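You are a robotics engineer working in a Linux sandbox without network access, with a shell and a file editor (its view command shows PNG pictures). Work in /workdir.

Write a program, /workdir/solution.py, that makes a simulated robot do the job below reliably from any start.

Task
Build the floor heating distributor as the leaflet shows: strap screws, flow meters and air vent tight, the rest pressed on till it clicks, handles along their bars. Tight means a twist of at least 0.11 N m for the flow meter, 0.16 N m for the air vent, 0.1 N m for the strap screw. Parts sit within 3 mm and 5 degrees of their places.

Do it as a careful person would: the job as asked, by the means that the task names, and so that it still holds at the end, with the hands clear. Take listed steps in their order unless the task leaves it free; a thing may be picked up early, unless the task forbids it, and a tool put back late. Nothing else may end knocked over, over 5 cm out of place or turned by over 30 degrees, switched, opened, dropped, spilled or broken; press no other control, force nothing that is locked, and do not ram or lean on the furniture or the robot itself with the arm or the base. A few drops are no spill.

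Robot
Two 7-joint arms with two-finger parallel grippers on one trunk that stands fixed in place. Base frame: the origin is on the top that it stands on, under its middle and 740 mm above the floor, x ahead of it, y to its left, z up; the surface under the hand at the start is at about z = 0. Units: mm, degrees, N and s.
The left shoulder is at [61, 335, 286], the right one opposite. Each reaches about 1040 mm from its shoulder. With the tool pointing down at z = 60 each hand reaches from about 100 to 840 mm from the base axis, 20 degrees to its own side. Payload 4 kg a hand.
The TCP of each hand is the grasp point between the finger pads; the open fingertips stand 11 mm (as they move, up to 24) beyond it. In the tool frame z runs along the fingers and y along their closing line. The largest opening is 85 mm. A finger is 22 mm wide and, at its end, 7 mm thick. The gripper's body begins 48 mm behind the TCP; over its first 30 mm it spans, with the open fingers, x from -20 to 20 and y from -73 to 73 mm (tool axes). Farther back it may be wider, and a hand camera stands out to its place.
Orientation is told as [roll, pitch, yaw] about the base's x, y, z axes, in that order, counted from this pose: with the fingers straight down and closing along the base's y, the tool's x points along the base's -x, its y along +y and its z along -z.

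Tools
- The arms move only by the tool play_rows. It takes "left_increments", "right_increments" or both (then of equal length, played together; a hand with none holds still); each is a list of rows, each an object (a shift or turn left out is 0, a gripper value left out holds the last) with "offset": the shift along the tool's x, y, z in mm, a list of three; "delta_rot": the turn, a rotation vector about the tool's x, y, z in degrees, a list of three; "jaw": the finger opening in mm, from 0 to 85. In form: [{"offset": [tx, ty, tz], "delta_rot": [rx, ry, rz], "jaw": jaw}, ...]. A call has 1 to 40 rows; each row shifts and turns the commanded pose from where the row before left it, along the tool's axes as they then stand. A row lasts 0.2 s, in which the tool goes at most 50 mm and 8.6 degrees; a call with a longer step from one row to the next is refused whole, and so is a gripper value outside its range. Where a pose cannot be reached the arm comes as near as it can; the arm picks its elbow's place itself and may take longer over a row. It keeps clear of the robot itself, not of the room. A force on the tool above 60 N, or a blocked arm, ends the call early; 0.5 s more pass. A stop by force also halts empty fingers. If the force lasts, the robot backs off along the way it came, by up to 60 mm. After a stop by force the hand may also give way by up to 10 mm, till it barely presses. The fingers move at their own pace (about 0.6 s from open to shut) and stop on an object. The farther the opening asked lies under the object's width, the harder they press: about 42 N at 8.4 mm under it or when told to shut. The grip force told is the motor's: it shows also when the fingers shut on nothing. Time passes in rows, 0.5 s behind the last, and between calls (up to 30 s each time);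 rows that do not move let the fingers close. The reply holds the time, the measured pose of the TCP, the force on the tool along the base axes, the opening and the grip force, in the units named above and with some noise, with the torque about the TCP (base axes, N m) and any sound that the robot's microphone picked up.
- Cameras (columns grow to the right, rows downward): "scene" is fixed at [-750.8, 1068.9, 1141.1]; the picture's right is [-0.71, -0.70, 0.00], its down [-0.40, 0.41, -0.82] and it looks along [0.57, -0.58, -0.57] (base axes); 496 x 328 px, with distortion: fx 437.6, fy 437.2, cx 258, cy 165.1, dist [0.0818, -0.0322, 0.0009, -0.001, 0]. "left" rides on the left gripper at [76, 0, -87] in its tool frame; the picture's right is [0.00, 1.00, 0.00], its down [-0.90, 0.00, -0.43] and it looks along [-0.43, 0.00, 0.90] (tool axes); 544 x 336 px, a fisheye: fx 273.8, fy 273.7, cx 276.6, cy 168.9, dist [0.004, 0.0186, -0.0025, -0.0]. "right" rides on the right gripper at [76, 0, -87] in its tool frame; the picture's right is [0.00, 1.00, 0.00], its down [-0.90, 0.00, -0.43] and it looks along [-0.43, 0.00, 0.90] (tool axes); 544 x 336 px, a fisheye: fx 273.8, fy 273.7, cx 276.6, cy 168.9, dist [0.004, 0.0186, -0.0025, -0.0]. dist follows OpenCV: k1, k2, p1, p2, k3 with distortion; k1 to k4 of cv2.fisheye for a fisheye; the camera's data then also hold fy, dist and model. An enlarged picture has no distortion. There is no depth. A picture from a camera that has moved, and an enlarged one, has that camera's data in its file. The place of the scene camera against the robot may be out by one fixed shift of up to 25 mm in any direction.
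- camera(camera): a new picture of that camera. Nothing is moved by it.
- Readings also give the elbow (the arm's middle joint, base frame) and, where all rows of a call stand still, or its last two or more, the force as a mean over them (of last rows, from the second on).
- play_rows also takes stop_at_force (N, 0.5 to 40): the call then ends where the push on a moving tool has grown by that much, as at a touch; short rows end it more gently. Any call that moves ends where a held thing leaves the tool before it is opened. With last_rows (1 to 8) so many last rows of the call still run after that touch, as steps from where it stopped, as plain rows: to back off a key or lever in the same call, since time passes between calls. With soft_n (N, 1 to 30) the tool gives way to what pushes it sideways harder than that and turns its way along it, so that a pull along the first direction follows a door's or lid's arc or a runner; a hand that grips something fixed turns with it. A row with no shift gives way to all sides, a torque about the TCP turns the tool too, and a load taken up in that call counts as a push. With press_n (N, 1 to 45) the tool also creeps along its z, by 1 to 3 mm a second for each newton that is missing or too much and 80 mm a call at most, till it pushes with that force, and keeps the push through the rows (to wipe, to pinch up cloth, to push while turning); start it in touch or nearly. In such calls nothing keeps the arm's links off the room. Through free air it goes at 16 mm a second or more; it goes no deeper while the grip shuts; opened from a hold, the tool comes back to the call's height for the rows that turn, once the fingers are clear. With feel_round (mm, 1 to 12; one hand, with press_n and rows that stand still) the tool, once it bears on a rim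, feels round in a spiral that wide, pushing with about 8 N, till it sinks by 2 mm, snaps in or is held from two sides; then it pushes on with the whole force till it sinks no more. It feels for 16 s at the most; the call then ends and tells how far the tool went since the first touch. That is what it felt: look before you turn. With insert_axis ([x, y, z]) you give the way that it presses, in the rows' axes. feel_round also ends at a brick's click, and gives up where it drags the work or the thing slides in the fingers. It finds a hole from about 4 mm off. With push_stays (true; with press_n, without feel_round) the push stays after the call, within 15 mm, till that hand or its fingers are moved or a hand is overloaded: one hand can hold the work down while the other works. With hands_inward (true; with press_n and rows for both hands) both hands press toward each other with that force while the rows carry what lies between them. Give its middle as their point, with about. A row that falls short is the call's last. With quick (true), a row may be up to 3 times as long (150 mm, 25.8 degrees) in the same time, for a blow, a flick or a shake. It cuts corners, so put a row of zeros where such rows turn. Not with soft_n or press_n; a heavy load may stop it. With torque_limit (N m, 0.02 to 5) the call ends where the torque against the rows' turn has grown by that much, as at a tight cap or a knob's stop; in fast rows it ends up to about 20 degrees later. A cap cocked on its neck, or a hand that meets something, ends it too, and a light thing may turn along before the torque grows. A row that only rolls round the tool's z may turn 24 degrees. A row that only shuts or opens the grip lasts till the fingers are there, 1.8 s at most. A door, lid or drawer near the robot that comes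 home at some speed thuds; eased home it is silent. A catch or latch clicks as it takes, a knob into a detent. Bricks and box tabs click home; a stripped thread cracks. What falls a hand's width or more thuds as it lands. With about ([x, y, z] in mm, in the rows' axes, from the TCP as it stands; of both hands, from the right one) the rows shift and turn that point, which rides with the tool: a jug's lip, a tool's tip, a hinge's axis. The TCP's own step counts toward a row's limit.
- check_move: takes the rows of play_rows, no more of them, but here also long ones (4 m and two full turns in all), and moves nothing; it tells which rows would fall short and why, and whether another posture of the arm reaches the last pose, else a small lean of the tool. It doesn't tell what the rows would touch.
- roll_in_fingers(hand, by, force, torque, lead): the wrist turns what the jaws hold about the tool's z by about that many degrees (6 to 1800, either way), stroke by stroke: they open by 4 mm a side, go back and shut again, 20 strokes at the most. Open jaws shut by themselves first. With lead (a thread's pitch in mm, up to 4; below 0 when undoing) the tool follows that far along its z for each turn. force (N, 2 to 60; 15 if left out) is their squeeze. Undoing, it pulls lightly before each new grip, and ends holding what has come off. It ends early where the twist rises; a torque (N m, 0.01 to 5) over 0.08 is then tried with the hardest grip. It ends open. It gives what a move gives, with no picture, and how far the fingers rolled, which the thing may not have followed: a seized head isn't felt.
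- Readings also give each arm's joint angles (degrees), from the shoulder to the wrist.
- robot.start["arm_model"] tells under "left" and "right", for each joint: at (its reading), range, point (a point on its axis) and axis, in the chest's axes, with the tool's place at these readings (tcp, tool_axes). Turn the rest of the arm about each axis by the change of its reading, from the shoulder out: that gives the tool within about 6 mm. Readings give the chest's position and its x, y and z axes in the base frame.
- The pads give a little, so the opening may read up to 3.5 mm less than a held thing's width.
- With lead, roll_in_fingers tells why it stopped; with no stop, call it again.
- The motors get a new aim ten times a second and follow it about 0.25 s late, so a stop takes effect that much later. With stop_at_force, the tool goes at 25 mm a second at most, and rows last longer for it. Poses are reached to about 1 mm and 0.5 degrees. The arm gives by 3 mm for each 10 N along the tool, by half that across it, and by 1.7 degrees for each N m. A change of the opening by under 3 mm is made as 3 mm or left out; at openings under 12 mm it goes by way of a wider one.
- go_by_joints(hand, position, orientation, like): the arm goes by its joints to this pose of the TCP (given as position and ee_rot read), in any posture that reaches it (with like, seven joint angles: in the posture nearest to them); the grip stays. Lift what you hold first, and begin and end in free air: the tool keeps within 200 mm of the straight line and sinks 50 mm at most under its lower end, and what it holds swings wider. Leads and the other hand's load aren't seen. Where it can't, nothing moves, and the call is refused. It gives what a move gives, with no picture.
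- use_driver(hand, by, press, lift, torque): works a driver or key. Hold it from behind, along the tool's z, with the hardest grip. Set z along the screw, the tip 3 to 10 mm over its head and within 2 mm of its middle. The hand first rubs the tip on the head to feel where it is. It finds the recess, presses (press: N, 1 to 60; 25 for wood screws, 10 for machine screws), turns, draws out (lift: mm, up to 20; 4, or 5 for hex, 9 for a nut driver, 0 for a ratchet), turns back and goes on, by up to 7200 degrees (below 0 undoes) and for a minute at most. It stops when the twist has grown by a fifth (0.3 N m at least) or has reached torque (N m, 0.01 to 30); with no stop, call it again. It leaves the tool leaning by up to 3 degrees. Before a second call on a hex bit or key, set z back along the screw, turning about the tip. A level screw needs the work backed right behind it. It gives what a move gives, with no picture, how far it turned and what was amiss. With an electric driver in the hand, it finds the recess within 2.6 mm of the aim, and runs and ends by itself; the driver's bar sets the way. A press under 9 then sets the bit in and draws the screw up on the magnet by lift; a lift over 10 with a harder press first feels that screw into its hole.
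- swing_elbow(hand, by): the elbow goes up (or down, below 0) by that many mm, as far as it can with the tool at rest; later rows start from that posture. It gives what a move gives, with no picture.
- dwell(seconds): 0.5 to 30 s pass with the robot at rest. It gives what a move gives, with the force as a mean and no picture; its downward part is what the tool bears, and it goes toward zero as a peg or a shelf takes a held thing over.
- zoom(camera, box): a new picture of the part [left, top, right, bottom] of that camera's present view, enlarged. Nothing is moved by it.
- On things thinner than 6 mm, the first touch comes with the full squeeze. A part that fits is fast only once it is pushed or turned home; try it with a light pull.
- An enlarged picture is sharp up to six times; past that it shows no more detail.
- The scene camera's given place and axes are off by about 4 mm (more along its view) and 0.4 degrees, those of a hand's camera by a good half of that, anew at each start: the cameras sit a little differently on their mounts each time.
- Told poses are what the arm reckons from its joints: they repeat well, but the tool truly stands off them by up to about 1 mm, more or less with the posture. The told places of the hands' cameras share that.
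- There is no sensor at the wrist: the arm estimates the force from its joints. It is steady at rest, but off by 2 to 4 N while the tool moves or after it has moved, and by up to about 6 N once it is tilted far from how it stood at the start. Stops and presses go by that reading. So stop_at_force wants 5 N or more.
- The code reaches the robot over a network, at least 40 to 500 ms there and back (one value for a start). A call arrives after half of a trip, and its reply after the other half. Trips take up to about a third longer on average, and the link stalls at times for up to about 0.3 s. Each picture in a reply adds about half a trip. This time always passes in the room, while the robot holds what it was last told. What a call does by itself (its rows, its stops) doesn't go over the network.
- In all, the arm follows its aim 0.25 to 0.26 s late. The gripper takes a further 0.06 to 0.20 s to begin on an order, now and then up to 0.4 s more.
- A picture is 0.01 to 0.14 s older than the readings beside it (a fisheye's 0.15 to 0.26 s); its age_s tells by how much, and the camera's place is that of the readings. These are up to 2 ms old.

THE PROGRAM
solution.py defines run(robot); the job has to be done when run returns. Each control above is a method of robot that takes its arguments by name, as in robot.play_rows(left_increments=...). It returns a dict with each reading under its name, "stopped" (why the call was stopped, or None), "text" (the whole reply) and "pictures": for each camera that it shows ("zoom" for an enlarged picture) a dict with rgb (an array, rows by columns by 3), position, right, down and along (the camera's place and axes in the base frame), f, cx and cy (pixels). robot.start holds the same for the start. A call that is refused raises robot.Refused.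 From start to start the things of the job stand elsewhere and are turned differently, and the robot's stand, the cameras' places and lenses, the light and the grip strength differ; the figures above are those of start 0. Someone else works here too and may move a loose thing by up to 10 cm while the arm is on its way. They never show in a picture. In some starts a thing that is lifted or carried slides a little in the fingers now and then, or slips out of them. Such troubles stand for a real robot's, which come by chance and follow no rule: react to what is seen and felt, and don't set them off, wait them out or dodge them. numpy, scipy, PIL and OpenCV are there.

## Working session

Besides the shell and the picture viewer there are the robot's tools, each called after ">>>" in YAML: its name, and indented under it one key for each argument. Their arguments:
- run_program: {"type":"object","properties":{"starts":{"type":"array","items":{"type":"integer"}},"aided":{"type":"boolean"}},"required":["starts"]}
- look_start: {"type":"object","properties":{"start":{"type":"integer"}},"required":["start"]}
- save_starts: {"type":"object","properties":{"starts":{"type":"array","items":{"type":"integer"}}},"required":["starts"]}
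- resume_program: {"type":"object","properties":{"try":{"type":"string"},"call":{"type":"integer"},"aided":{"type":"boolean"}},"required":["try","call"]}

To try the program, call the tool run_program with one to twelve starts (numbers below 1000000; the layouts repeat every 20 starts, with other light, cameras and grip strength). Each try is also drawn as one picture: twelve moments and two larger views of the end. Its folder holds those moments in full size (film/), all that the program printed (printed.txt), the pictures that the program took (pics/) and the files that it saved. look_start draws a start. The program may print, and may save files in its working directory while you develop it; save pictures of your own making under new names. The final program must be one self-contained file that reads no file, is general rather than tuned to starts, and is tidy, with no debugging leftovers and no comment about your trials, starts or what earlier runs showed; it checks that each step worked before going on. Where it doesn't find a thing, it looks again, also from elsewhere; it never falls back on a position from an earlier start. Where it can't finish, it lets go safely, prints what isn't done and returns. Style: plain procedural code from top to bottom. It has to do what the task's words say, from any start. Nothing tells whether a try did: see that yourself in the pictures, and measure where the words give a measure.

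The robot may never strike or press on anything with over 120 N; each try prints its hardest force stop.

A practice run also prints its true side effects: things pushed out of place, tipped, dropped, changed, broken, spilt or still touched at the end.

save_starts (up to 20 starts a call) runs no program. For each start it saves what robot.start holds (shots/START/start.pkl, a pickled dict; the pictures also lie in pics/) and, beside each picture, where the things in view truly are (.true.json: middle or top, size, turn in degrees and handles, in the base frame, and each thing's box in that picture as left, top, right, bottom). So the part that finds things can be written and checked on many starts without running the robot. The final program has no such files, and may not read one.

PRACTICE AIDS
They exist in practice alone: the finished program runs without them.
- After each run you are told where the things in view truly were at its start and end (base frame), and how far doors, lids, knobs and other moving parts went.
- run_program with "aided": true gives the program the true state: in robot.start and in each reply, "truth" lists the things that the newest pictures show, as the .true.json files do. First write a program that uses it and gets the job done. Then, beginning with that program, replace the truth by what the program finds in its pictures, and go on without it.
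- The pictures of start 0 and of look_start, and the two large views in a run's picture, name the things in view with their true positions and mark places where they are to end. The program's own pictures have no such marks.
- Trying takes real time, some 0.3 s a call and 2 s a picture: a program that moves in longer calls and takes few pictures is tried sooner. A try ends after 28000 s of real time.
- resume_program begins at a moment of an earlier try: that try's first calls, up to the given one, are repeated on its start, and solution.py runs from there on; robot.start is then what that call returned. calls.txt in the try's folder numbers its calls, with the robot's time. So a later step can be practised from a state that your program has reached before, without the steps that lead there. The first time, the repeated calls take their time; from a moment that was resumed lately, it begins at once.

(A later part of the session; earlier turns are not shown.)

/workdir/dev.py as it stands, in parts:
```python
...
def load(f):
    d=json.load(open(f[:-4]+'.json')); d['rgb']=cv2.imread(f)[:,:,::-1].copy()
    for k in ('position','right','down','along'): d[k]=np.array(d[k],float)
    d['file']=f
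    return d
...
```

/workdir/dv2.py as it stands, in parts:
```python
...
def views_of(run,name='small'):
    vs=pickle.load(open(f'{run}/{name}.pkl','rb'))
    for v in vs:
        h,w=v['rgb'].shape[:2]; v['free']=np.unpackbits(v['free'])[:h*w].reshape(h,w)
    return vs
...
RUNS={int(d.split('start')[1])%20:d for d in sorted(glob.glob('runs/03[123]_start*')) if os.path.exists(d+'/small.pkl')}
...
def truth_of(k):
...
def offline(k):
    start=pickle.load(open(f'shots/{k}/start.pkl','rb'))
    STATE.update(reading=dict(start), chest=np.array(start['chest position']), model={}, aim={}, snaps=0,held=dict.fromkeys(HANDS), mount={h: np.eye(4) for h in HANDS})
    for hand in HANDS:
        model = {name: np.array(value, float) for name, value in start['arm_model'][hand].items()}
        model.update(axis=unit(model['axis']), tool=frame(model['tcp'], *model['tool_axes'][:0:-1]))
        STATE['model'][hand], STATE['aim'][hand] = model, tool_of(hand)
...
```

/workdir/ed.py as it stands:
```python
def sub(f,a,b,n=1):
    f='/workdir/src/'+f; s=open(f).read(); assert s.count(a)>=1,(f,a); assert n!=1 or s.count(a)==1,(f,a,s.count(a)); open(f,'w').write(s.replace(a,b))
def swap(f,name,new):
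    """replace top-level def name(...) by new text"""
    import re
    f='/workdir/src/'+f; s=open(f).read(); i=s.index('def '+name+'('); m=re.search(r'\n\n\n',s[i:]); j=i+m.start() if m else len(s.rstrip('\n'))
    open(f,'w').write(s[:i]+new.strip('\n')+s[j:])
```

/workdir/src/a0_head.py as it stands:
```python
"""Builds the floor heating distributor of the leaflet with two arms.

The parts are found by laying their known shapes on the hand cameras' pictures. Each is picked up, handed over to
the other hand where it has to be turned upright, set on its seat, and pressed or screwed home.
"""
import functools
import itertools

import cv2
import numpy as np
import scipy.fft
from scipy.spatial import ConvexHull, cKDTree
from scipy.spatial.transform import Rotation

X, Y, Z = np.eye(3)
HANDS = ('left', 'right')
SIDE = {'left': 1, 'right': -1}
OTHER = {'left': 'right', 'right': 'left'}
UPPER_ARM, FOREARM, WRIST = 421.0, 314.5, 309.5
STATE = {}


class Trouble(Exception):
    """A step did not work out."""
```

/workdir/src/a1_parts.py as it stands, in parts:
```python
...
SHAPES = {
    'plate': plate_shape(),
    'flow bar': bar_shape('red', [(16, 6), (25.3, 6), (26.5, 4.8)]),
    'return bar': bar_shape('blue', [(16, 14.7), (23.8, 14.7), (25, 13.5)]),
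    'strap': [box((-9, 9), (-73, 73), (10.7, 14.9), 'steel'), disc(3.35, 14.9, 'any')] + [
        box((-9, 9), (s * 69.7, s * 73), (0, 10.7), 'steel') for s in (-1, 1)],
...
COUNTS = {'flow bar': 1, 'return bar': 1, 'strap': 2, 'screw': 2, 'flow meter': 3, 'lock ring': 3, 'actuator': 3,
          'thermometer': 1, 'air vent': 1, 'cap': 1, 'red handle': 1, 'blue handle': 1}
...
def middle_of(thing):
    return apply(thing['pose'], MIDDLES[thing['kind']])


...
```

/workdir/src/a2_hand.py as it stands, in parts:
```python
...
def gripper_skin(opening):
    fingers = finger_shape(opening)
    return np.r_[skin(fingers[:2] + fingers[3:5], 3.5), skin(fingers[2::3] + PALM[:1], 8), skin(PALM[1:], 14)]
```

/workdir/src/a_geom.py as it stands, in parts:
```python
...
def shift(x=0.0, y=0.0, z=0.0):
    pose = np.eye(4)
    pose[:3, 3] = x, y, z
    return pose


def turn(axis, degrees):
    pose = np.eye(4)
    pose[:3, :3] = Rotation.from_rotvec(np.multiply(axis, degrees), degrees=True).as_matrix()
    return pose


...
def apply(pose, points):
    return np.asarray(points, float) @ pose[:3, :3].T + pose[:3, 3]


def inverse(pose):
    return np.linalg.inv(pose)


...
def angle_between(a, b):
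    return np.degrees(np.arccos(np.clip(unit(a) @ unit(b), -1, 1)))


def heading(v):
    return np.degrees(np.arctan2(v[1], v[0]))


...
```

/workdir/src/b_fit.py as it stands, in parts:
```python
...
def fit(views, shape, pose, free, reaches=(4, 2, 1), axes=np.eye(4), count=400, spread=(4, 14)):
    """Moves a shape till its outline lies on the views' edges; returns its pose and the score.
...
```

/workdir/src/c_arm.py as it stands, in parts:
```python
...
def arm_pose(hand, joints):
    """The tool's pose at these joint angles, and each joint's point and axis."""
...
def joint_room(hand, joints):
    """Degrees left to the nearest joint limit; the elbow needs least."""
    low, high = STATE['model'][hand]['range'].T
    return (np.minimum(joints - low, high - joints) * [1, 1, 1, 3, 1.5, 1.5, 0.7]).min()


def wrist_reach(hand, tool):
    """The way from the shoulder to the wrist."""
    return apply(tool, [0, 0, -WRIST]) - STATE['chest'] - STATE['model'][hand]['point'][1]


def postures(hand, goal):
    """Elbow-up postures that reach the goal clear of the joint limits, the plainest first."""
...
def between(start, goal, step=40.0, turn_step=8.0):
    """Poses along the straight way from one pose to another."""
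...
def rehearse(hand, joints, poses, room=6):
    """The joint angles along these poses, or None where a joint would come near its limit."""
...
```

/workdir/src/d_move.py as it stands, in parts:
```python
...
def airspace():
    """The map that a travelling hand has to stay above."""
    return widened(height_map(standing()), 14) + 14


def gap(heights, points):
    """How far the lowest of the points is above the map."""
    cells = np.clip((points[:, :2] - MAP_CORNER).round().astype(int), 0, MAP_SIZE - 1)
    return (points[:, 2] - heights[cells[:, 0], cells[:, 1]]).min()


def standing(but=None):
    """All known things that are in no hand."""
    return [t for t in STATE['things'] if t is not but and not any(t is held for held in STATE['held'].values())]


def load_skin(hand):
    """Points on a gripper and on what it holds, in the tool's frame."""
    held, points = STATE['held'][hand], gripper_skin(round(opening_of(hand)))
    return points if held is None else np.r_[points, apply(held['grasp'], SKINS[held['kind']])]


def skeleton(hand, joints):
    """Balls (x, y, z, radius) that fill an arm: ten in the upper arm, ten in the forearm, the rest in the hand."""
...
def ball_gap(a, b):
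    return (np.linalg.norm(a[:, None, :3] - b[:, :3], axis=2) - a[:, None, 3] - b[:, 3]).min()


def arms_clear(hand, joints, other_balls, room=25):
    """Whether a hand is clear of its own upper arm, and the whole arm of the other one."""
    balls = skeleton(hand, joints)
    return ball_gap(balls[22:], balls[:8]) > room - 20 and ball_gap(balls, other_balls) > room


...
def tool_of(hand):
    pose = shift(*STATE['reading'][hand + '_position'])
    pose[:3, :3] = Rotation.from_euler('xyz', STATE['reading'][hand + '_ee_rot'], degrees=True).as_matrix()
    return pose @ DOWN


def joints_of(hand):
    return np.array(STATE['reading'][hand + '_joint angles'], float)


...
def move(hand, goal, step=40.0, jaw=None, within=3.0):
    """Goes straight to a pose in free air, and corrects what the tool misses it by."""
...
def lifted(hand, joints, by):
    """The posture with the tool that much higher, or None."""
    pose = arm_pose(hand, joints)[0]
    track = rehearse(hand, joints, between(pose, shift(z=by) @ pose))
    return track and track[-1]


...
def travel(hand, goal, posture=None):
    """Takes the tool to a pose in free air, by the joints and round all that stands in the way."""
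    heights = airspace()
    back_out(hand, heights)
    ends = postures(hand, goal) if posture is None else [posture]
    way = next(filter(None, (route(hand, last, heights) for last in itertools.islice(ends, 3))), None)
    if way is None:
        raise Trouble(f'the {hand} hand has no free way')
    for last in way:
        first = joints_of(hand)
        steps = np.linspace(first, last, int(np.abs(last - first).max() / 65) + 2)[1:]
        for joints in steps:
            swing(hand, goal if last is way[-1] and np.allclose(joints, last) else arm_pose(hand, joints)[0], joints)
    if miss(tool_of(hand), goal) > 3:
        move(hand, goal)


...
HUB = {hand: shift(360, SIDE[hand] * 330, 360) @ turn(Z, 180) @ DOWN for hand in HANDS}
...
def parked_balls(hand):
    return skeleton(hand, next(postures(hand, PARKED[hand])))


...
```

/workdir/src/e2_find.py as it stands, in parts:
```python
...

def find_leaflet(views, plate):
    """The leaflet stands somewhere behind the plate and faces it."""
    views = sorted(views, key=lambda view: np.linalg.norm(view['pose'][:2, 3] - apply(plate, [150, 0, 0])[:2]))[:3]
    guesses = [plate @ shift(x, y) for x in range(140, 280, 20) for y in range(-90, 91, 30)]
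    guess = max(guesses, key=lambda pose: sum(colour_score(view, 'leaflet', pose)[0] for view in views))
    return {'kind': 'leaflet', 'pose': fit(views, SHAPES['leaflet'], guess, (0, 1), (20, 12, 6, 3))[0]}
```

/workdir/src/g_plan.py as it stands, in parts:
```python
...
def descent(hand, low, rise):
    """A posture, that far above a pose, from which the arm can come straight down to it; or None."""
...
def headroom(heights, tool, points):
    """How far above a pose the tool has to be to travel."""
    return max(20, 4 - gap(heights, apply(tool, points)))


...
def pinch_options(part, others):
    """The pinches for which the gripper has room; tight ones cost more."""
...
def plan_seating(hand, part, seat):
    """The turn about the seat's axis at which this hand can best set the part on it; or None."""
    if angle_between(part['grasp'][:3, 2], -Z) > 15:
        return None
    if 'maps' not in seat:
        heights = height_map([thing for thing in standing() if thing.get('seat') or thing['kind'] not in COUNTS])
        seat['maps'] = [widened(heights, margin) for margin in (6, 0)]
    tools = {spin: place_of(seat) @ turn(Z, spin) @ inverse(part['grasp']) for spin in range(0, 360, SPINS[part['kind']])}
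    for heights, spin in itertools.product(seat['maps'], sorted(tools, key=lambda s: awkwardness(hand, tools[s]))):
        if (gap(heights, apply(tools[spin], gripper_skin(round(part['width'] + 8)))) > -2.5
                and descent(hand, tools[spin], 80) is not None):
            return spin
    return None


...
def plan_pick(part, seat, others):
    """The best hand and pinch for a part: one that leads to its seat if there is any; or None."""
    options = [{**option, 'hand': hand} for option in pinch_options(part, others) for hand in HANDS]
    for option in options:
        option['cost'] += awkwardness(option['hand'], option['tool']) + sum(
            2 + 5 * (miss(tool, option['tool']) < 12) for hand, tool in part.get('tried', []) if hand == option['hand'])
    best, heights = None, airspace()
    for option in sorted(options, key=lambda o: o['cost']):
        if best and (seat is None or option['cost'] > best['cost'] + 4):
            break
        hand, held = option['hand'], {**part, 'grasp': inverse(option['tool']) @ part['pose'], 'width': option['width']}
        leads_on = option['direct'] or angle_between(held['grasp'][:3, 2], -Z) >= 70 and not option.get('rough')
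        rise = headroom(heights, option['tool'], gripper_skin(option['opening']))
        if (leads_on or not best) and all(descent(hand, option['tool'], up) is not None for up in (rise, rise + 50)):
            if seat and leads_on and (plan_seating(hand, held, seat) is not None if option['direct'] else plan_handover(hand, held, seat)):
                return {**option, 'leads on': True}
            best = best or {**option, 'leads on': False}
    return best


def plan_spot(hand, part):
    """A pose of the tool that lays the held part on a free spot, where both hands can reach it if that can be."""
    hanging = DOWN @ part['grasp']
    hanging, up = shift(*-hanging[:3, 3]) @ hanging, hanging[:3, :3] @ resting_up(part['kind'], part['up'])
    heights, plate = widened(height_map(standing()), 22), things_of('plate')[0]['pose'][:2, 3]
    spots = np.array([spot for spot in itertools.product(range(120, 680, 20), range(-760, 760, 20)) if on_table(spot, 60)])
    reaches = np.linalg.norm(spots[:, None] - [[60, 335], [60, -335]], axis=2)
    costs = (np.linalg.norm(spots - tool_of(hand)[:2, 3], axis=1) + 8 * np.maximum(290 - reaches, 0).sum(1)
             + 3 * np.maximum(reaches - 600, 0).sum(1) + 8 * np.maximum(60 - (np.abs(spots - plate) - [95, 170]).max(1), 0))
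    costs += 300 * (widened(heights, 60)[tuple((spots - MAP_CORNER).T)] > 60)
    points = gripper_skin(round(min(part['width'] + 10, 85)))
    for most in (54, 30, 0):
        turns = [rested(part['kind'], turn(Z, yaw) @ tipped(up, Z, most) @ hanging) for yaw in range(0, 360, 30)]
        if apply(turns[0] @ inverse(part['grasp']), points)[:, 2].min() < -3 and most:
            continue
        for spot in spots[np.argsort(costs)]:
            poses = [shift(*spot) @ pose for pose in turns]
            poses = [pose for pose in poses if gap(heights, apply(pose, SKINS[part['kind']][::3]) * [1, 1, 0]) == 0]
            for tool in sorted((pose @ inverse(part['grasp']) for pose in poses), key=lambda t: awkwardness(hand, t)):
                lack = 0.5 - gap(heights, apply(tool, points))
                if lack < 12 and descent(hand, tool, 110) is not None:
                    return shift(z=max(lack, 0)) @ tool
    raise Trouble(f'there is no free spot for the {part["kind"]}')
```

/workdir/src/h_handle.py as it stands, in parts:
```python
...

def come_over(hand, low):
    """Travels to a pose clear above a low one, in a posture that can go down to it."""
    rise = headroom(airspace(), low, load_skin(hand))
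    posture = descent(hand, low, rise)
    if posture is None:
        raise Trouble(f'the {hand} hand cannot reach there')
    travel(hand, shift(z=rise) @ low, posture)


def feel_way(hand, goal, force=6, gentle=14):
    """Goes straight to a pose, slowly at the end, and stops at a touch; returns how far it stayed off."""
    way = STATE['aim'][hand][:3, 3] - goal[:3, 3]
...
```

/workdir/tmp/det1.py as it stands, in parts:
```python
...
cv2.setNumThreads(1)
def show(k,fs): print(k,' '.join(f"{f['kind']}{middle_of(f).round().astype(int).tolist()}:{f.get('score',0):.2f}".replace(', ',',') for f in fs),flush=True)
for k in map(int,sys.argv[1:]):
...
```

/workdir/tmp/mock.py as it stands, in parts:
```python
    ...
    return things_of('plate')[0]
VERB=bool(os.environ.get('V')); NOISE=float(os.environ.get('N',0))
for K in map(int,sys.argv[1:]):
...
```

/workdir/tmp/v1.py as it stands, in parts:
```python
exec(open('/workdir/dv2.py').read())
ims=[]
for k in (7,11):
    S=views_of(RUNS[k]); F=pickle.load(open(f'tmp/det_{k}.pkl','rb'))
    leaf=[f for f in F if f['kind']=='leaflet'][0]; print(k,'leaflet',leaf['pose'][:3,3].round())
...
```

View /workdir/tmp/o.jpg

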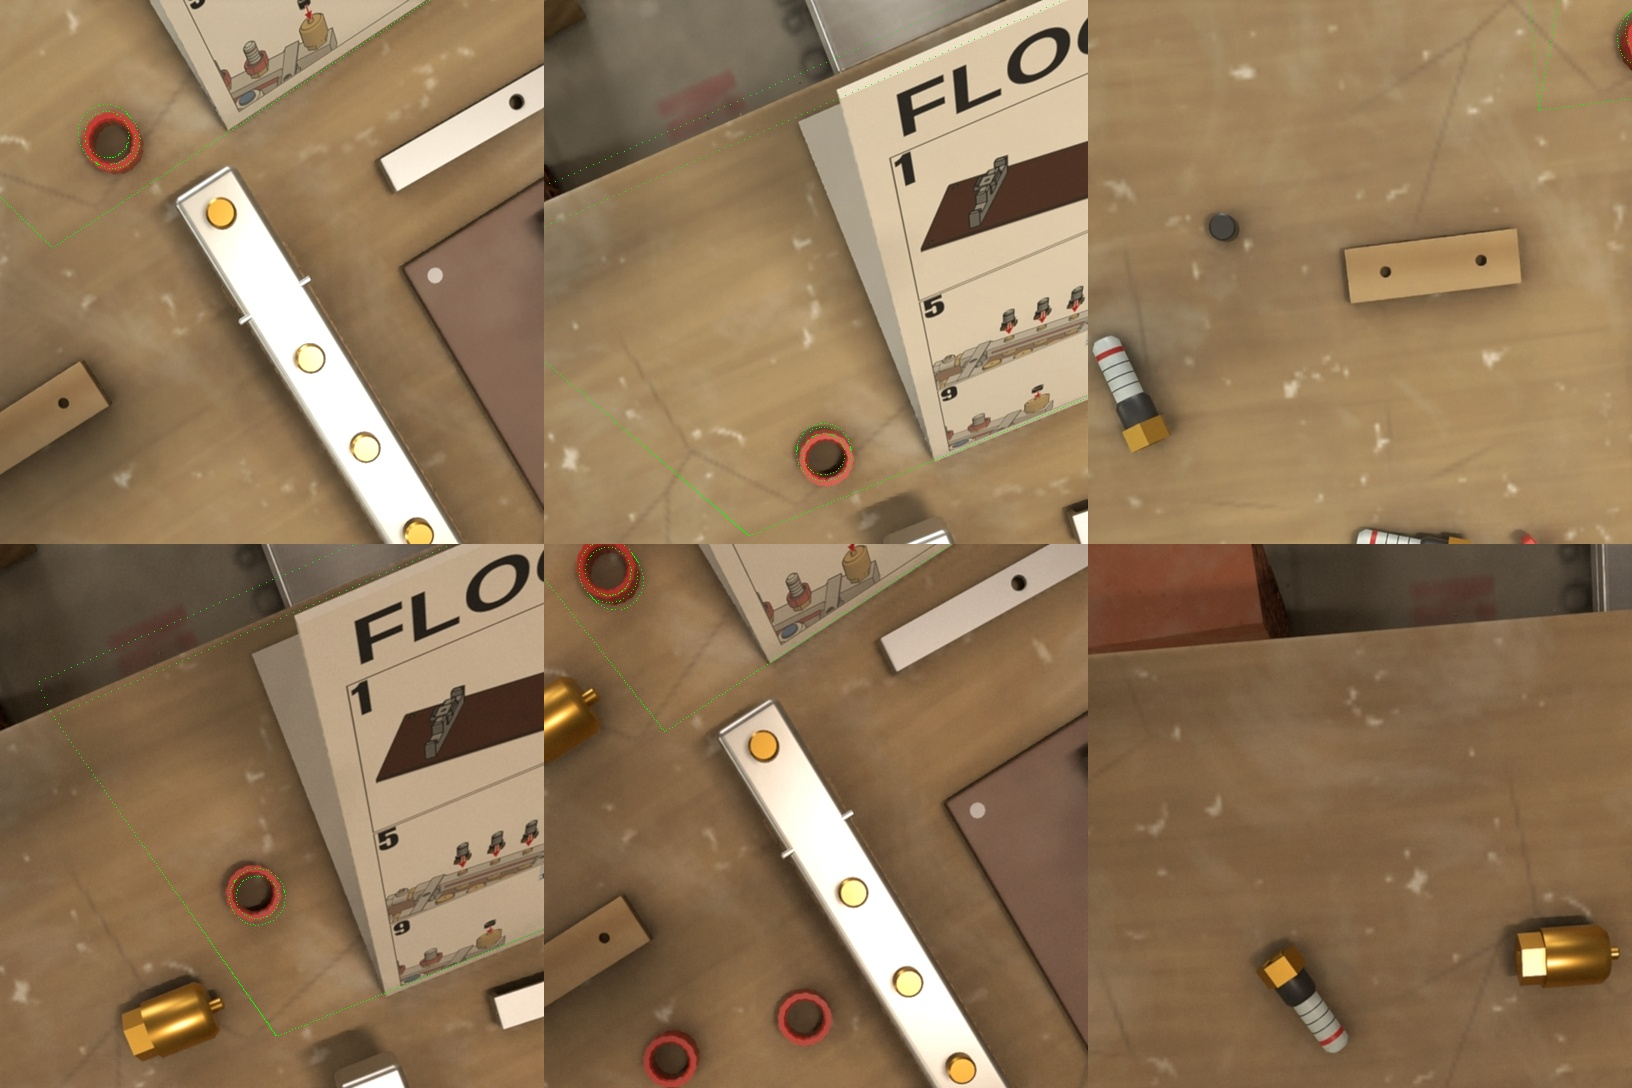

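```bash
cd /workdir && cat > tmp/v2.py <<'E'
exec(open('/workdir/dv2.py').read())
cv2.setNumThreads(1)
ims=[]
for k in range(20):
    W=views_of(RUNS[k],'wide'); F=pickle.load(open(f'tmp/det_{k}.pkl','rb'))
    plate=F[0]['pose']; leaf=F[1]['pose']
    views = sorted(W, key=lambda view: np.linalg.norm(view['pose'][:2, 3] - apply(plate, [150, 0, 0])[:2]))[:3]
    res=[]
    for y in (-60,-30,0,30,60):
      for x in (170,200,230):
        p,e=fit(views,SHAPES['leaflet'],plate@shift(x,y),(0,1),(20,12,6,3),spread=(30,10))
        res.append((round(e,2),(inverse(plate)@p)[:2,3].round().tolist()))
    res.sort(reverse=True)
    print(k,plate[:2,3].round(),round(heading(plate[:3,0]),1),'old',(inverse(plate)@leaf)[:2,3].round(),res[:1],[r for r in res if np.abs(np.subtract(r[1],res[0][1])).max()>8][:2],flush=True)
E
python tmp/v2.py
```

```text
0 [319. -42.] -0.1 old [200.  22.] [(np.float64(0.62), [201.0, -10.0])] [(np.float64(0.44), [200.0, 22.0]), (np.float64(0.42), [200.0, -64.0])]
1 [320. 161.] -0.1 old [202.   1.] [(np.float64(0.91), [202.0, 1.0])] [(np.float64(0.78), [203.0, -8.0]), (np.float64(0.69), [203.0, 11.0])]
2 [319.  62.] 0.1 old [202.  18.] [(np.float64(0.76), [202.0, -5.0])] [(np.float64(0.65), [202.0, 11.0]), (np.float64(0.56), [202.0, 63.0])]
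3 [321.  61.] -0.2 old [202.   1.] [(np.float64(0.82), [202.0, 1.0])] [(np.float64(0.65), [202.0, 11.0]), (np.float64(0.56), [201.0, 56.0])]
4 [317. 159.] 0.1 old [203.  -0.] [(np.float64(0.75), [203.0, -0.0])] [(np.float64(0.73), [203.0, -9.0]), (np.float64(0.64), [203.0, -62.0])]
5 [ 316. -139.] -0.0 old [204.  20.] [(np.float64(0.86), [204.0, 0.0])] [(np.float64(0.73), [204.0, 11.0]), (np.float64(0.63), [204.0, 64.0])]
6 [323. 158.] -0.2 old [197.  27.] [(np.float64(0.74), [197.0, 27.0])] [(np.float64(0.6), [196.0, -82.0]), (np.float64(0.57), [197.0, 52.0])]
7 [ 320. -139.] 0.1 old [200. 110.] [(np.float64(0.92), [200.0, -2.0])] [(np.float64(0.71), [200.0, 29.0]), (np.float64(0.67), [200.0, 54.0])]
8 [ 316. -138.] -0.0 old [205.   1.] [(np.float64(0.8), [205.0, 1.0])] [(np.float64(0.61), [205.0, 66.0]), (np.float64(0.59), [205.0, -60.0])]
9 [ 324. -136.] -0.2 old [205.  26.] [(np.float64(0.87), [205.0, -4.0])] [(np.float64(0.71), [205.0, 18.0]), (np.float64(0.67), [205.0, 60.0])]
10 [320. -42.] -0.0 old [202.  -2.] [(np.float64(0.58), [202.0, -2.0])] [(np.float64(0.41), [202.0, 23.0]), (np.float64(0.41), [202.0, -28.0])]
11 [ 320. -136.] -0.1 old [206.  62.] [(np.float64(0.84), [206.0, -2.0])] [(np.float64(0.71), [206.0, 22.0]), (np.float64(0.71), [206.0, 22.0])]
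12 [ 321. -137.] 0.2 old [201.  -4.] [(np.float64(0.89), [201.0, -4.0])] [(np.float64(0.71), [201.0, 12.0]), (np.float64(0.63), [201.0, 63.0])]
13 [323. -39.] -0.1 old [202.   5.] [(np.float64(0.71), [202.0, 5.0])] [(np.float64(0.53), [202.0, -61.0]), (np.float64(0.49), [202.0, 70.0])]
14 [ 315. -138.] 0.1 old [204.   2.] [(np.float64(0.86), [204.0, 2.0])] [(np.float64(0.68), [205.0, -16.0]), (np.float64(0.62), [205.0, 67.0])]
15 [324. 159.] -0.0 old [203.  -6.] [(np.float64(0.8), [203.0, 3.0])] [(np.float64(0.74), [203.0, -6.0]), (np.float64(0.64), [203.0, 18.0])]
16 [318.  61.] -0.1 old [202.  -3.] [(np.float64(0.84), [202.0, -3.0])] [(np.float64(0.59), [202.0, 17.0]), (np.float64(0.57), [202.0, 64.0])]
17 [322.  61.] 0.3 old [200.  -7.] [(np.float64(0.82), [200.0, -7.0])] [(np.float64(0.65), [200.0, 25.0]), (np.float64(0.61), [200.0, 61.0])]
18 [318. -42.] -0.0 old [203.   4.] [(np.float64(0.79), [203.0, -4.0])] [(np.float64(0.59), [203.0, -30.0]), (np.float64(0.55), [203.0, -64.0])]
19 [316.  10.] 0.2 old [207.   2.] [(np.float64(0.51), [207.0, 2.0])] [(np.float64(0.37), [207.0, 68.0]), (np.float64(0.36), [207.0, 73.0])]
```

```bash
cd /workdir && python - <<'E'
from ed import *
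swap('e2_find.py','find_leaflet','''
def find_leaflet(views, plate):
    """The leaflet stands somewhere behind the plate and faces it."""
    views = sorted(views, key=lambda view: np.linalg.norm(view['pose'][:2, 3] - apply(plate, [150, 0, 0])[:2]))[:3]
    fits = [fit(views, SHAPES['leaflet'], plate @ shift(x, y), (0, 1), (16, 8, 3), spread=(20, 10))
            for x in (175, 200, 225) for y in range(-60, 61, 12)]
    return {'kind': 'leaflet', 'pose': max(fits, key=lambda fitted: fitted[1])[0]}
''')
E
(python tmp/det1.py 0 1 2 3 4 5 6 7 8 9 > tmp/d0.txt & python tmp/det1.py 10 11 12 13 14 15 16 17 18 19 > tmp/d1.txt; wait); python - <<'E'
exec(open('/workdir/dv2.py').read())
from collections import Counter
for k in range(20):
    F=pickle.load(open(f'tmp/det_{k}.pkl','rb')); c=Counter(f['kind'] for f in F)
    T=truth_of(k)
    bad=[(kind,t['centre']) for kind,pose,t in T if kind in COUNTS and not any(f['kind']==kind and np.linalg.norm((middle_of(f)-t['centre'])[:2])<15 for f in F)]
    print(k,(inverse(F[0]['pose'])@F[1]['pose'])[:2,3].round(),{q:n-c[q] for q,n in COUNTS.items() if c[q]!=n},c['cradle'],c['block'],c['driver'],bad,[(f['kind'],round(f['score'],2)) for f in F[2:] if f['score']<0.5])
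E
```

```text
0 [201. -10.] {} 1 1 1 [] [('screw', np.float64(0.45))]
1 [202.   1.] {} 1 1 1 [] [('screw', np.float64(0.48))]
2 [202.  -5.] {} 1 1 1 [] []
3 [201.   1.] {} 1 1 1 [] []
4 [203.  -0.] {} 2 1 1 [] [('screw', np.float64(0.46))]
5 [204.   0.] {} 1 1 1 [] []
6 [197.  27.] {} 1 1 1 [] [('flow meter', np.float64(0.47)), ('screw', np.float64(0.42))]
7 [200.  -2.] {} 2 1 1 [] [('screw', np.float64(0.42))]
8 [205.   1.] {} 2 1 1 [] []
9 [205.  -4.] {} 0 1 1 [] [('screw', np.float64(0.37))]
10 [204.  -2.] {} 1 1 1 [] [('screw', np.float64(0.4))]
11 [206.  -2.] {} 1 1 1 [] []
12 [201.  -4.] {} 1 1 1 [] []
13 [202.   5.] {} 2 1 1 [] [('screw', np.float64(0.48))]
14 [204.   2.] {} 0 1 1 [] [('screw', np.float64(0.5))]
15 [203.   3.] {} 0 1 1 [] []
16 [202.  -3.] {} 1 1 1 [] []
17 [200.  -7.] {} 0 1 1 [] [('screw', np.float64(0.49))]
18 [203.  -4.] {} 1 1 1 [] []
19 [207.   2.] {} 0 1 1 [] [('flow meter', np.float64(0.47)), ('screw', np.float64(0.44)), ('screw', np.float64(0.42))]
```

```bash
cd /workdir && (python tmp/mock.py 4 7 10 > tmp/m0.txt & python tmp/mock.py 14 11 13 > tmp/m1.txt; wait); cat tmp/m0.txt tmp/m1.txt | cut -c1-330; python - <<'E'
exec(open('/workdir/dv2.py').read())
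for k in (4,14,13,10):
    F=pickle.load(open(f'tmp/det_{k}.pkl','rb'))
    print(k,' '.join(f"{f['kind']}{middle_of(f).round().astype(int).tolist()}".replace(', ',',') for f in F))
E
```

```text
4 t 416 calls 212 cpu 19 | l25 r0 l0 r0 l0 | stopping, since there is no room to take the screw; not done: screw, flow meter, flow meter, flow meter, lock ring, lock ring, lock ring, actuator, actuator, actuator, thermometer, air vent, cap, blue handle, red handle 
     trouble there is no room to take the screw; trouble there is no room to take the screw; trouble there is no room to take the screw; trouble there is no room to take the screw; trouble there is no room to take the screw; trouble there is no room to take the screw; trouble there is no room to take the screw; trouble there is 
7 t 1718 calls 725 cpu 36 | l0 r0 r0 l0 r0 r0 l0 r0 l0 l0 l0 l0 l0 r0 r0 r30! r0 r15 l0! r0 r0 r0 | the distributor is built 
     aside thermometer [165.  23.  45.]; aside cap [400. 160.  35.]
10 t 1326 calls 523 cpu 30 | r0! r0 l0 r0 r0 l0 l0 l0 l15 l0 r0 r0 l0 l0 l15 r42 l30 | stopping, since the left hand has no free way; the left hand has no free way; the left hand has no free way; not done: actuator, actuator, thermometer, air vent, cap, blue handle, red handle 
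     aside strap [ 443. -393.   37.]; trouble the left hand has no free way; trouble the right hand has no free way; trouble the left hand has no free way; trouble the left hand has no free way; trouble the left hand has no free way; aside actuator [ 143. -110.   35.]; trouble the left hand has no free way; aside actuator [ 143.
14 t 392 calls 198 cpu 28 | l0 r0 r0 r0 l0 | stopping, since there is no room to take the screw; not done: screw, flow meter, flow meter, flow meter, lock ring, lock ring, lock ring, actuator, actuator, actuator, thermometer, air vent, cap, blue handle, red handle 
     trouble there is no room to take the screw; trouble there is no room to take the screw; trouble there is no room to take the screw; trouble there is no room to take the screw; trouble there is no room to take the screw; trouble there is no room to take the screw; trouble there is no room to take the screw; trouble there is 
11 t 1757 calls 745 cpu 31 | l0 r0 r0 r0 r0 r30! l0 r0 l0 l0 l0 l15! l0 r0 r0 r0 r0 l0 r0 r30! r0 r0! | the distributor is built 
     aside screw [246. 120.  27.]; aside blue handle [160.  47.  27.]
13 t 1746 calls 754 cpu 60 | l0 r0 r0 r0 l0 l0 l0 l0 l15 l0 l0 l30! l0 l0 l0 r0 r0 r0 l0 r30! r0 | stopping, since there is no room to take the red handle; not done: red handle 
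     aside lock ring [346. 220.  27.]; aside blue handle [160.  47.  28.]; trouble there is no room to take the red handle; trouble there is no room to take the red handle; trouble there is no room to take the red handle; trouble there is no room to take the red handle; trouble there is no room to take the red handle; trouble th
4 plate[317,159,40] leaflet[601,159,133] driver[385,-301,14] flow bar[346,343,32] return bar[344,-78,42] cradle[354,390,14] cradle[321,-35,14] strap[446,167,7] strap[136,71,7] block[449,541,8] actuator[78,-82,20] actuator[63,-171,20] blue handle[200,-251,10] lock ring[469,446,8] air vent[275,510,16] actuator[440,-200,20] flow meter[362,634,10] red handle[127,607,10] flow meter[468,606,10] flow meter[202,215,10] lock ring[138,214,8] thermometer[264,-175,13] lock ring[165,434,8] screw[641,405,5] cap[524,456,7] screw[342,503,5]
14 plate[315,-138,40] leaflet[600,-136,133] flow bar[346,97,42] driver[345,-607,14] return bar[344,-369,42] strap[457,-245,7] strap[478,-46,7] block[450,246,8] actuator[95,-509,20] actuator[197,-275,20] red handle[316,241,11] blue handle[222,-490,10] flow meter[533,196,10] air vent[414,247,16] flow meter[55,143,10] lock ring[437,162,8] lock ring[447,399,8] actuator[390,-442,20] thermometer[541,-483,13] lock ring[198,208,8] flow meter[322,384,10] cap[571,303,7] screw[322,323,5] screw[142,291,5]
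13 plate[323,-39,40] leaflet[605,-35,133] driver[315,-560,14] flow bar[346,200,36] return bar[383,-330,36] cradle[358,-272,14] cradle[322,-233,14] strap[476,-143,7] strap[194,92,7] block[450,348,8] blue handle[227,-421,10] actuator[483,-416,20] flow meter[477,264,10] actuator[161,-216,20] flow meter[485,126,10] lock ring[291,465,8] lock ring[100,439,8] actuator[162,-113,20] air vent[238,304,16] thermometer[391,-451,13] flow meter[207,385,10] lock ring[450,15,8] red handle[160,294,11] cap[339,402,7] screw[399,432,5] screw[555,304,5]
10 plate[320,-42,40] leaflet[604,-44,133] driver[332,-571,14] return bar[345,-276,42] flow bar[340,197,42] cradle[341,-234,14] strap[448,74,7] strap[223,76,7] block[445,345,8] actuator[28,-238,20] actuator[374,-433,20] actuator[191,-60,20] thermometer[447,-101,13] blue handle[74,-74,10] lock ring[454,435,8] air vent[199,320,16] flow meter[253,532,10] flow meter[569,229,10] lock ring[143,162,8] lock ring[150,110,8] red handle[291,356,10] flow meter[211,417,10] screw[337,275,5] cap[377,402,7] screw[401,261,5]
```

```bash
cd /workdir && cat > tmp/p1.py <<'E'
exec(open('/workdir/dv2.py').read())
from collections import Counter
for k,xy in ((4,(641,405)),(14,(142,291)),(13,(160,294)),(10,(28,-238))):
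    offline(k); parked_balls.cache_clear(); STATE['things']=pickle.load(open(f'tmp/det_{k}.pkl','rb'))
    part=min(STATE['things'],key=lambda t:np.linalg.norm(middle_of(t)[:2]-xy)); print(k,part['kind'],heading(part['pose'][:3,2]),heading(part['pose'][:3,0]))
    H=airspace(); C=Counter()
    for o in pinch_options(part,standing(but=part)):
        rise=headroom(H,o['tool'],gripper_skin(o['opening']))
        for h in HANDS:
            r=np.linalg.norm(wrist_reach(h,o['tool']))
            why='reach' if not 255<r<715 else tuple(descent(h,o['tool'],u) is not None for u in (20,rise,rise+50))
            C[(h,round(angle_between(o['tool'][:3,2],-Z)),int(round(rise,-1)),why,bool(o.get('rough')))]+=1
    for c in sorted(C,key=str):
        if c[3]!='reach': print('  ',c,C[c])
E
python tmp/p1.py | cut -c1-120 | head -120
```

```text
4 screw -108.16424385255013 -108.16424385255014
   ('left', 30, 270, (True, False, False), False) 1
   ('left', 42, 260, (True, False, False), False) 2
   ('left', 42, 270, (True, False, False), False) 4
14 screw -178.46996389643124 -178.46996389643124
   ('left', 42, 340, (True, False, False), False) 2
   ('left', 42, 350, (True, False, False), False) 4
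   ('left', 52, 340, (True, False, False), False) 6
   ('right', 15, 350, (True, False, False), False) 1
   ('right', 30, 350, (True, False, False), False) 1
   ('right', 42, 340, (True, False, False), False) 2
   ('right', 42, 350, (True, False, False), False) 4
13 red handle 0.0 65.40974284398605
   ('left', 52, 290, (True, False, False), False) 1
   ('right', 0, 250, (False, False, False), True) 13
   ('right', 0, 290, (False, False, False), True) 2
   ('right', 0, 300, (False, False, False), True) 1
   ('right', 0, 310, (False, False, False), True) 3
   ('right', 0, 320, (False, False, False), True) 2
10 actuator -16.92008546550951 -16.92008546550951
   ('left', 0, 250, (False, False, False), True) 2
   ('left', 0, 300, (False, False, False), True) 1
   ('left', 0, 310, (False, False, False), False) 1
   ('left', 0, 320, (False, False, False), True) 1
   ('left', 15, 180, (True, False, False), False) 1
   ('left', 15, 230, (True, False, False), False) 1
   ('left', 15, 50, (True, True, True), False) 1
   ('left', 30, 210, (True, False, False), False) 1
   ('left', 30, 340, (True, False, False), False) 2
   ('left', 30, 50, (True, True, False), False) 1
   ('left', 30, 50, (True, True, True), False) 2
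   ('left', 42, 350, (True, False, False), False) 2
   ('left', 42, 50, (True, True, True), False) 4
   ('left', 52, 350, (True, False, False), False) 2
   ('left', 52, 50, (True, True, True), False) 4
   ('right', 42, 350, (True, False, False), False) 1
   ('right', 42, 350, (True, False, True), False) 1
   ('right', 42, 50, (True, True, False), False) 1
   ('right', 42, 50, (True, True, True), False) 3
   ('right', 52, 350, (True, False, False), False) 2
   ('right', 52, 50, (True, True, True), False) 4
```

```bash
cd /workdir && python - <<'E'
from ed import *
swap('g_plan.py','descent','''
def descent(hand, way):
    """A posture at the last of these poses from which the arm can come back along them to the first; or None."""
    if not 255 < np.linalg.norm(wrist_reach(hand, way[0])) < 715:
        return None
    poses = [pose for high, low in zip(way[::-1], way[-2::-1]) for pose in between(high, low)]
    for joints in itertools.islice(postures(hand, way[-1]), 3):
        track = rehearse(hand, joints, poses)
        if track and all(arms_clear(hand, q, parked_balls(OTHER[hand]), 28) for q in (joints, track[-1])):
            return joints
    return None
''')
swap('g_plan.py','headroom','@@')
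sub('g_plan.py','@@\n\n\n','')
swap('d_move.py','back_out','''
def way_out(heights, tool, points, spare=0):
    """From a low pose to one above the map: straight up, and then aside if something tall stands close by."""
    def headroom(over, aside):
        return max(20, 6 - gap(over, apply(aside @ tool, points))) + spare

    rise = headroom(heights, np.eye(4))
    if rise < 150 + spare:
        return [tool, shift(z=rise) @ tool]
    asides = [shift(*reach * turn(Z, yaw)[:2, 0]) for reach in (25, 45) for yaw in range(0, 360, 30)]
    aside = min(asides, key=lambda a: headroom(heights, a) + np.linalg.norm(a[:2, 3]) / 2)
    rise = max(headroom(heights, aside), headroom(heights * (heights < 110), np.eye(4)))
    return [tool, shift(z=rise) @ tool, shift(z=rise) @ aside @ tool]


def back_out(hand, heights):
    """Takes the tool clear of the map."""
    if -330 < gap(heights, apply(tool_of(hand), load_skin(hand))) < 4:
        for pose in way_out(heights, STATE['aim'][hand], load_skin(hand))[1:]:
            move(hand, pose)
''')
swap('h_handle.py','come_over','''
def come_over(hand, low):
    """Travels to a pose straight above a low one, in a posture that can go down to it."""
    way = way_out(airspace(), low, load_skin(hand))
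    posture = descent(hand, way)
    if posture is None:
        raise Trouble(f'the {hand} hand cannot reach there')
    travel(hand, way[-1], posture)
    for pose in way[-2:0:-1]:
        move(hand, pose, 10)
''')
sub('g_plan.py',"descent(hand, tools[spin], 80) is not None","descent(hand, [tools[spin], shift(z=80) @ tools[spin]]) is not None")
sub('g_plan.py',"descent(hand, tool, 110) is not None","descent(hand, [tool, shift(z=110) @ tool]) is not None")
sub('g_plan.py',"""        rise = headroom(heights, option['tool'], gripper_skin(option['opening']))
        if (leads_on or not best) and all(descent(hand, option['tool'], up) is not None for up in (rise, rise + 50)):
""","""        ways = (way_out(heights, option['tool'], gripper_skin(option['opening']), spare) for spare in (0, 40))
        if (leads_on or not best) and all(descent(hand, way) is not None for way in ways):
""")
E
grep -n "back_out\|headroom" src/*.py; (python tmp/mock.py 4 10 > tmp/m0.txt & python tmp/mock.py 14 13 > tmp/m1.txt; wait); cat tmp/m0.txt tmp/m1.txt | cut -c1-330
```

```text
src/d_move.py:182:    back_out(hand, heights)
src/d_move.py:211:    def headroom(over, aside):
src/d_move.py:214:    rise = headroom(heights, np.eye(4))
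src/d_move.py:218:    aside = min(asides, key=lambda a: headroom(heights, a) + np.linalg.norm(a[:2, 3]) / 2)
src/d_move.py:219:    rise = max(headroom(heights, aside), headroom(heights * (heights < 110), np.eye(4)))
src/d_move.py:223:def back_out(hand, heights):
src/h_handle.py:106:    back_out(hand, airspace())
src/h_handle.py:201:    back_out(hand, airspace())
src/h_handle.py:220:        back_out(hand, airspace())
src/i_fit.py:82:        back_out(hand, airspace())
4 t 409 calls 192 cpu 14 | l25 r0 l0 r0 l0 l30! | stopping, since the left hand has no free way; the left hand has no free way; not done: screw, flow meter, flow meter, flow meter, lock ring, lock ring, lock ring, actuator, actuator, actuator, thermometer, air vent, cap, blue handle, red handle 
     aside screw [461. -80.  38.]; trouble the left hand has no free way; aside screw [461. -80.  38.]; trouble the left hand has no free way; aside screw [461. -80.  38.]; trouble the left hand has no free way; aside screw [461. -80.  38.]; trouble the left hand has no free way; aside screw [461. -80.  38.]; trouble the left ha
10 t 1326 calls 522 cpu 30 | r0! r0 l0 r0 r0 l0 l0 l0 l15 l0 r0 r0 l0 l0 l15 r42 l30 | stopping, since the left hand has no free way; the left hand has no free way; the left hand has no free way; not done: actuator, actuator, thermometer, air vent, cap, blue handle, red handle 
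     aside strap [ 443. -393.   37.]; trouble the left hand has no free way; trouble the right hand has no free way; trouble the left hand has no free way; trouble the left hand has no free way; trouble the left hand has no free way; aside actuator [ 143. -110.   35.]; trouble the left hand has no free way; aside actuator [ 143.
14 t 1787 calls 752 cpu 36 | l0 r0 r0 r0 l42! l0 l0 l0 r0 l0 l0 r0 l0 l0 r0 r15 r0! l0 l42 l0 r15! l0 | the distributor is built 
     aside screw [301. 159.  26.]; aside thermometer [440. 120.  35.]
13 t 1780 calls 761 cpu 34 | l0 r0 r0 r0 l0 l0 l0 l0 l15 l0 l0 l30! l0 l0 l0 r0 r0 r0 l0 r30! r0 l52! l0 | the distributor is built 
     aside lock ring [346. 220.  27.]; aside blue handle [160.  47.  28.]; aside red handle [340. 230.  25.]
```

```bash
cd /workdir && cat > tmp/mock_dbg.py <<'E'
src=open('/workdir/tmp/mock.py').read()
src=src.replace("VERB=bool","""
_route=route
def route(hand,last,heights):
    r=_route(hand,last,heights)
    if r is None:
        pts=load_skin(hand); ob=skeleton(OTHER[hand],joints_of(OTHER[hand]))
        def info(q):
            b=skeleton(hand,q); return 'gap %.0f self %.0f other %.0f room %.0f'%(gap(heights,apply(arm_pose(hand,q)[0],pts)),ball_gap(b[22:],b[:8]),ball_gap(b,ob),joint_room(hand,q))
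        first=joints_of(hand); hub=next(postures(hand,HUB[hand]))
        sys.stderr.write(f"{hand} at {tool_of(hand)[:3,3].round()} q {first.round()} {info(first)} -> {arm_pose(hand,last)[0][:3,3].round()} {info(last)} lifts {[lifted(hand,first,b) is not None for b in (70,180)]}\\n")
        for s in np.linspace(0,1,8): sys.stderr.write('     '+info(first+s*(hub-first))+str(arm_pose(hand,first+s*(hub-first))[0][:3,3].round())+'\\n')
        CNT[0]+=1
        if CNT[0]>2: os._exit(0)
    return r
CNT=[0]
VERB=bool""")
exec(src)
E
python tmp/mock_dbg.py 4 2>&1 | cut -c1-220 | tail -30 & python tmp/mock_dbg.py 10 > tmp/m1.txt 2>&1; wait; cut -c1-220 tmp/m1.txt
```

```text
left at [663. 417.  59.] q [-20.  70.  -0.  39. -23.  90. -48.] gap 18 self 285 other 559 room 40 -> [461. -80.  58.] gap 16 self 286 other 213 room 74 lifts [True, False]
     gap 18 self 285 other 559 room 40[663. 417.  59.]
     gap -169 self 277 other 559 room 42[645. 398. 126.]
     gap -70 self 267 other 559 room 43[616. 379. 187.]
     gap 41 self 256 other 559 room 45[577. 361. 241.]
     gap 175 self 244 other 559 room 46[530. 346. 286.]
     gap 253 self 232 other 559 room 48[476. 336. 322.]
     gap 293 self 220 other 559 room 49[419. 330. 347.]
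     gap 229 self 201 other 559 room 51[360. 330. 360.]
left at [663. 417.  59.] q [-20.  70.  -0.  39. -23.  90. -48.] gap 18 self 285 other 559 room 40 -> [461. -80.  58.] gap 16 self 286 other 213 room 74 lifts [True, False]
     gap 18 self 285 other 559 room 40[663. 417.  59.]
     gap -169 self 277 other 559 room 42[645. 398. 126.]
     gap -70 self 267 other 559 room 43[616. 379. 187.]
     gap 41 self 256 other 559 room 45[577. 361. 241.]
     gap 175 self 244 other 559 room 46[530. 346. 286.]
     gap 253 self 232 other 559 room 48[476. 336. 322.]
     gap 293 self 220 other 559 room 49[419. 330. 347.]
     gap 229 self 201 other 559 room 51[360. 330. 360.]
left at [663. 417.  59.] q [-20.  70.  -0.  39. -23.  90. -48.] gap 18 self 285 other 559 room 40 -> [461. -80.  58.] gap 16 self 286 other 213 room 74 lifts [True, False]
     gap 18 self 285 other 559 room 40[663. 417.  59.]
     gap -169 self 277 other 559 room 42[645. 398. 126.]
     gap -70 self 267 other 559 room 43[616. 379. 187.]
     gap 41 self 256 other 559 room 45[577. 361. 241.]
     gap 175 self 244 other 559 room 46[530. 346. 286.]
     gap 253 self 232 other 559 room 48[476. 336. 322.]
     gap 293 self 220 other 559 room 49[419. 330. 347.]
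     gap 229 self 201 other 559 room 51[360. 330. 360.]
left at [  32. -156.  134.] q [ 93.  24.   0. 126.  -1.   0.   1.] gap 49 self 233 other 82 room 58 -> [  11. -233.   78.] gap 6 self 287 other 44 room 65 lifts [True, True]
     gap 49 self 233 other 82 room 58[  32. -156.  134.]
     gap 120 self 236 other 106 room 70[ 143. -138.  156.]
     gap 62 self 236 other 193 room 82[242. -92. 183.]
     gap 43 self 234 other 281 room 93[321. -21. 213.]
     gap 80 self 229 other 377 room 104[375.  65. 246.]
     gap 164 self 222 other 465 room 86[399. 159. 282.]
     gap 286 self 214 other 542 room 68[393. 251. 320.]
     gap 327 self 201 other 559 room 51[360. 330. 360.]
right at [ 105. -211.  134.] q [ 13.  22. -35. 137.  -3.  52. 153.] gap 98 self 32 other 415 room 16 -> [   7. -232.   78.] gap 6 self 107 other 450 room 27 lifts [True, True]
     gap 98 self 32 other 415 room 16[ 105. -211.  134.]
     gap 105 self 75 other 413 room 31[ 155. -202.  148.]
     gap 72 self 90 other 403 room 46[ 204. -203.  169.]
     gap 69 self 112 other 421 room 61[ 251. -214.  196.]
     gap 174 self 134 other 463 room 71[ 292. -233.  230.]
     gap 226 self 161 other 525 room 64[ 325. -260.  270.]
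     gap 274 self 187 other 559 room 57[ 348. -293.  313.]
     gap 327 self 201 other 559 room 51[ 360. -330.  360.]
left at [   9. -232.   61.] q [111.  51.   0.  83.  37.  55.  62.] gap 18 self 283 other 91 room 64 -> [340.  13. 238.] gap 65 self 170 other 346 room 33 lifts [True, True]
     gap 18 self 283 other 91 room 64[   9. -232.   61.]
     gap 72 self 273 other 26 room 80[ 153. -201.  117.]
     gap 38 self 262 other 84 room 81[ 274. -131.  169.]
     gap 28 self 251 other 213 room 75[359. -36. 216.]
     gap 123 self 240 other 346 room 69[407.  71. 258.]
     gap 219 self 229 other 464 room 63[418. 174. 296.]
     gap 274 self 216 other 547 room 57[399. 263. 330.]
     gap 302 self 201 other 559 room 51[360. 330. 360.]
```

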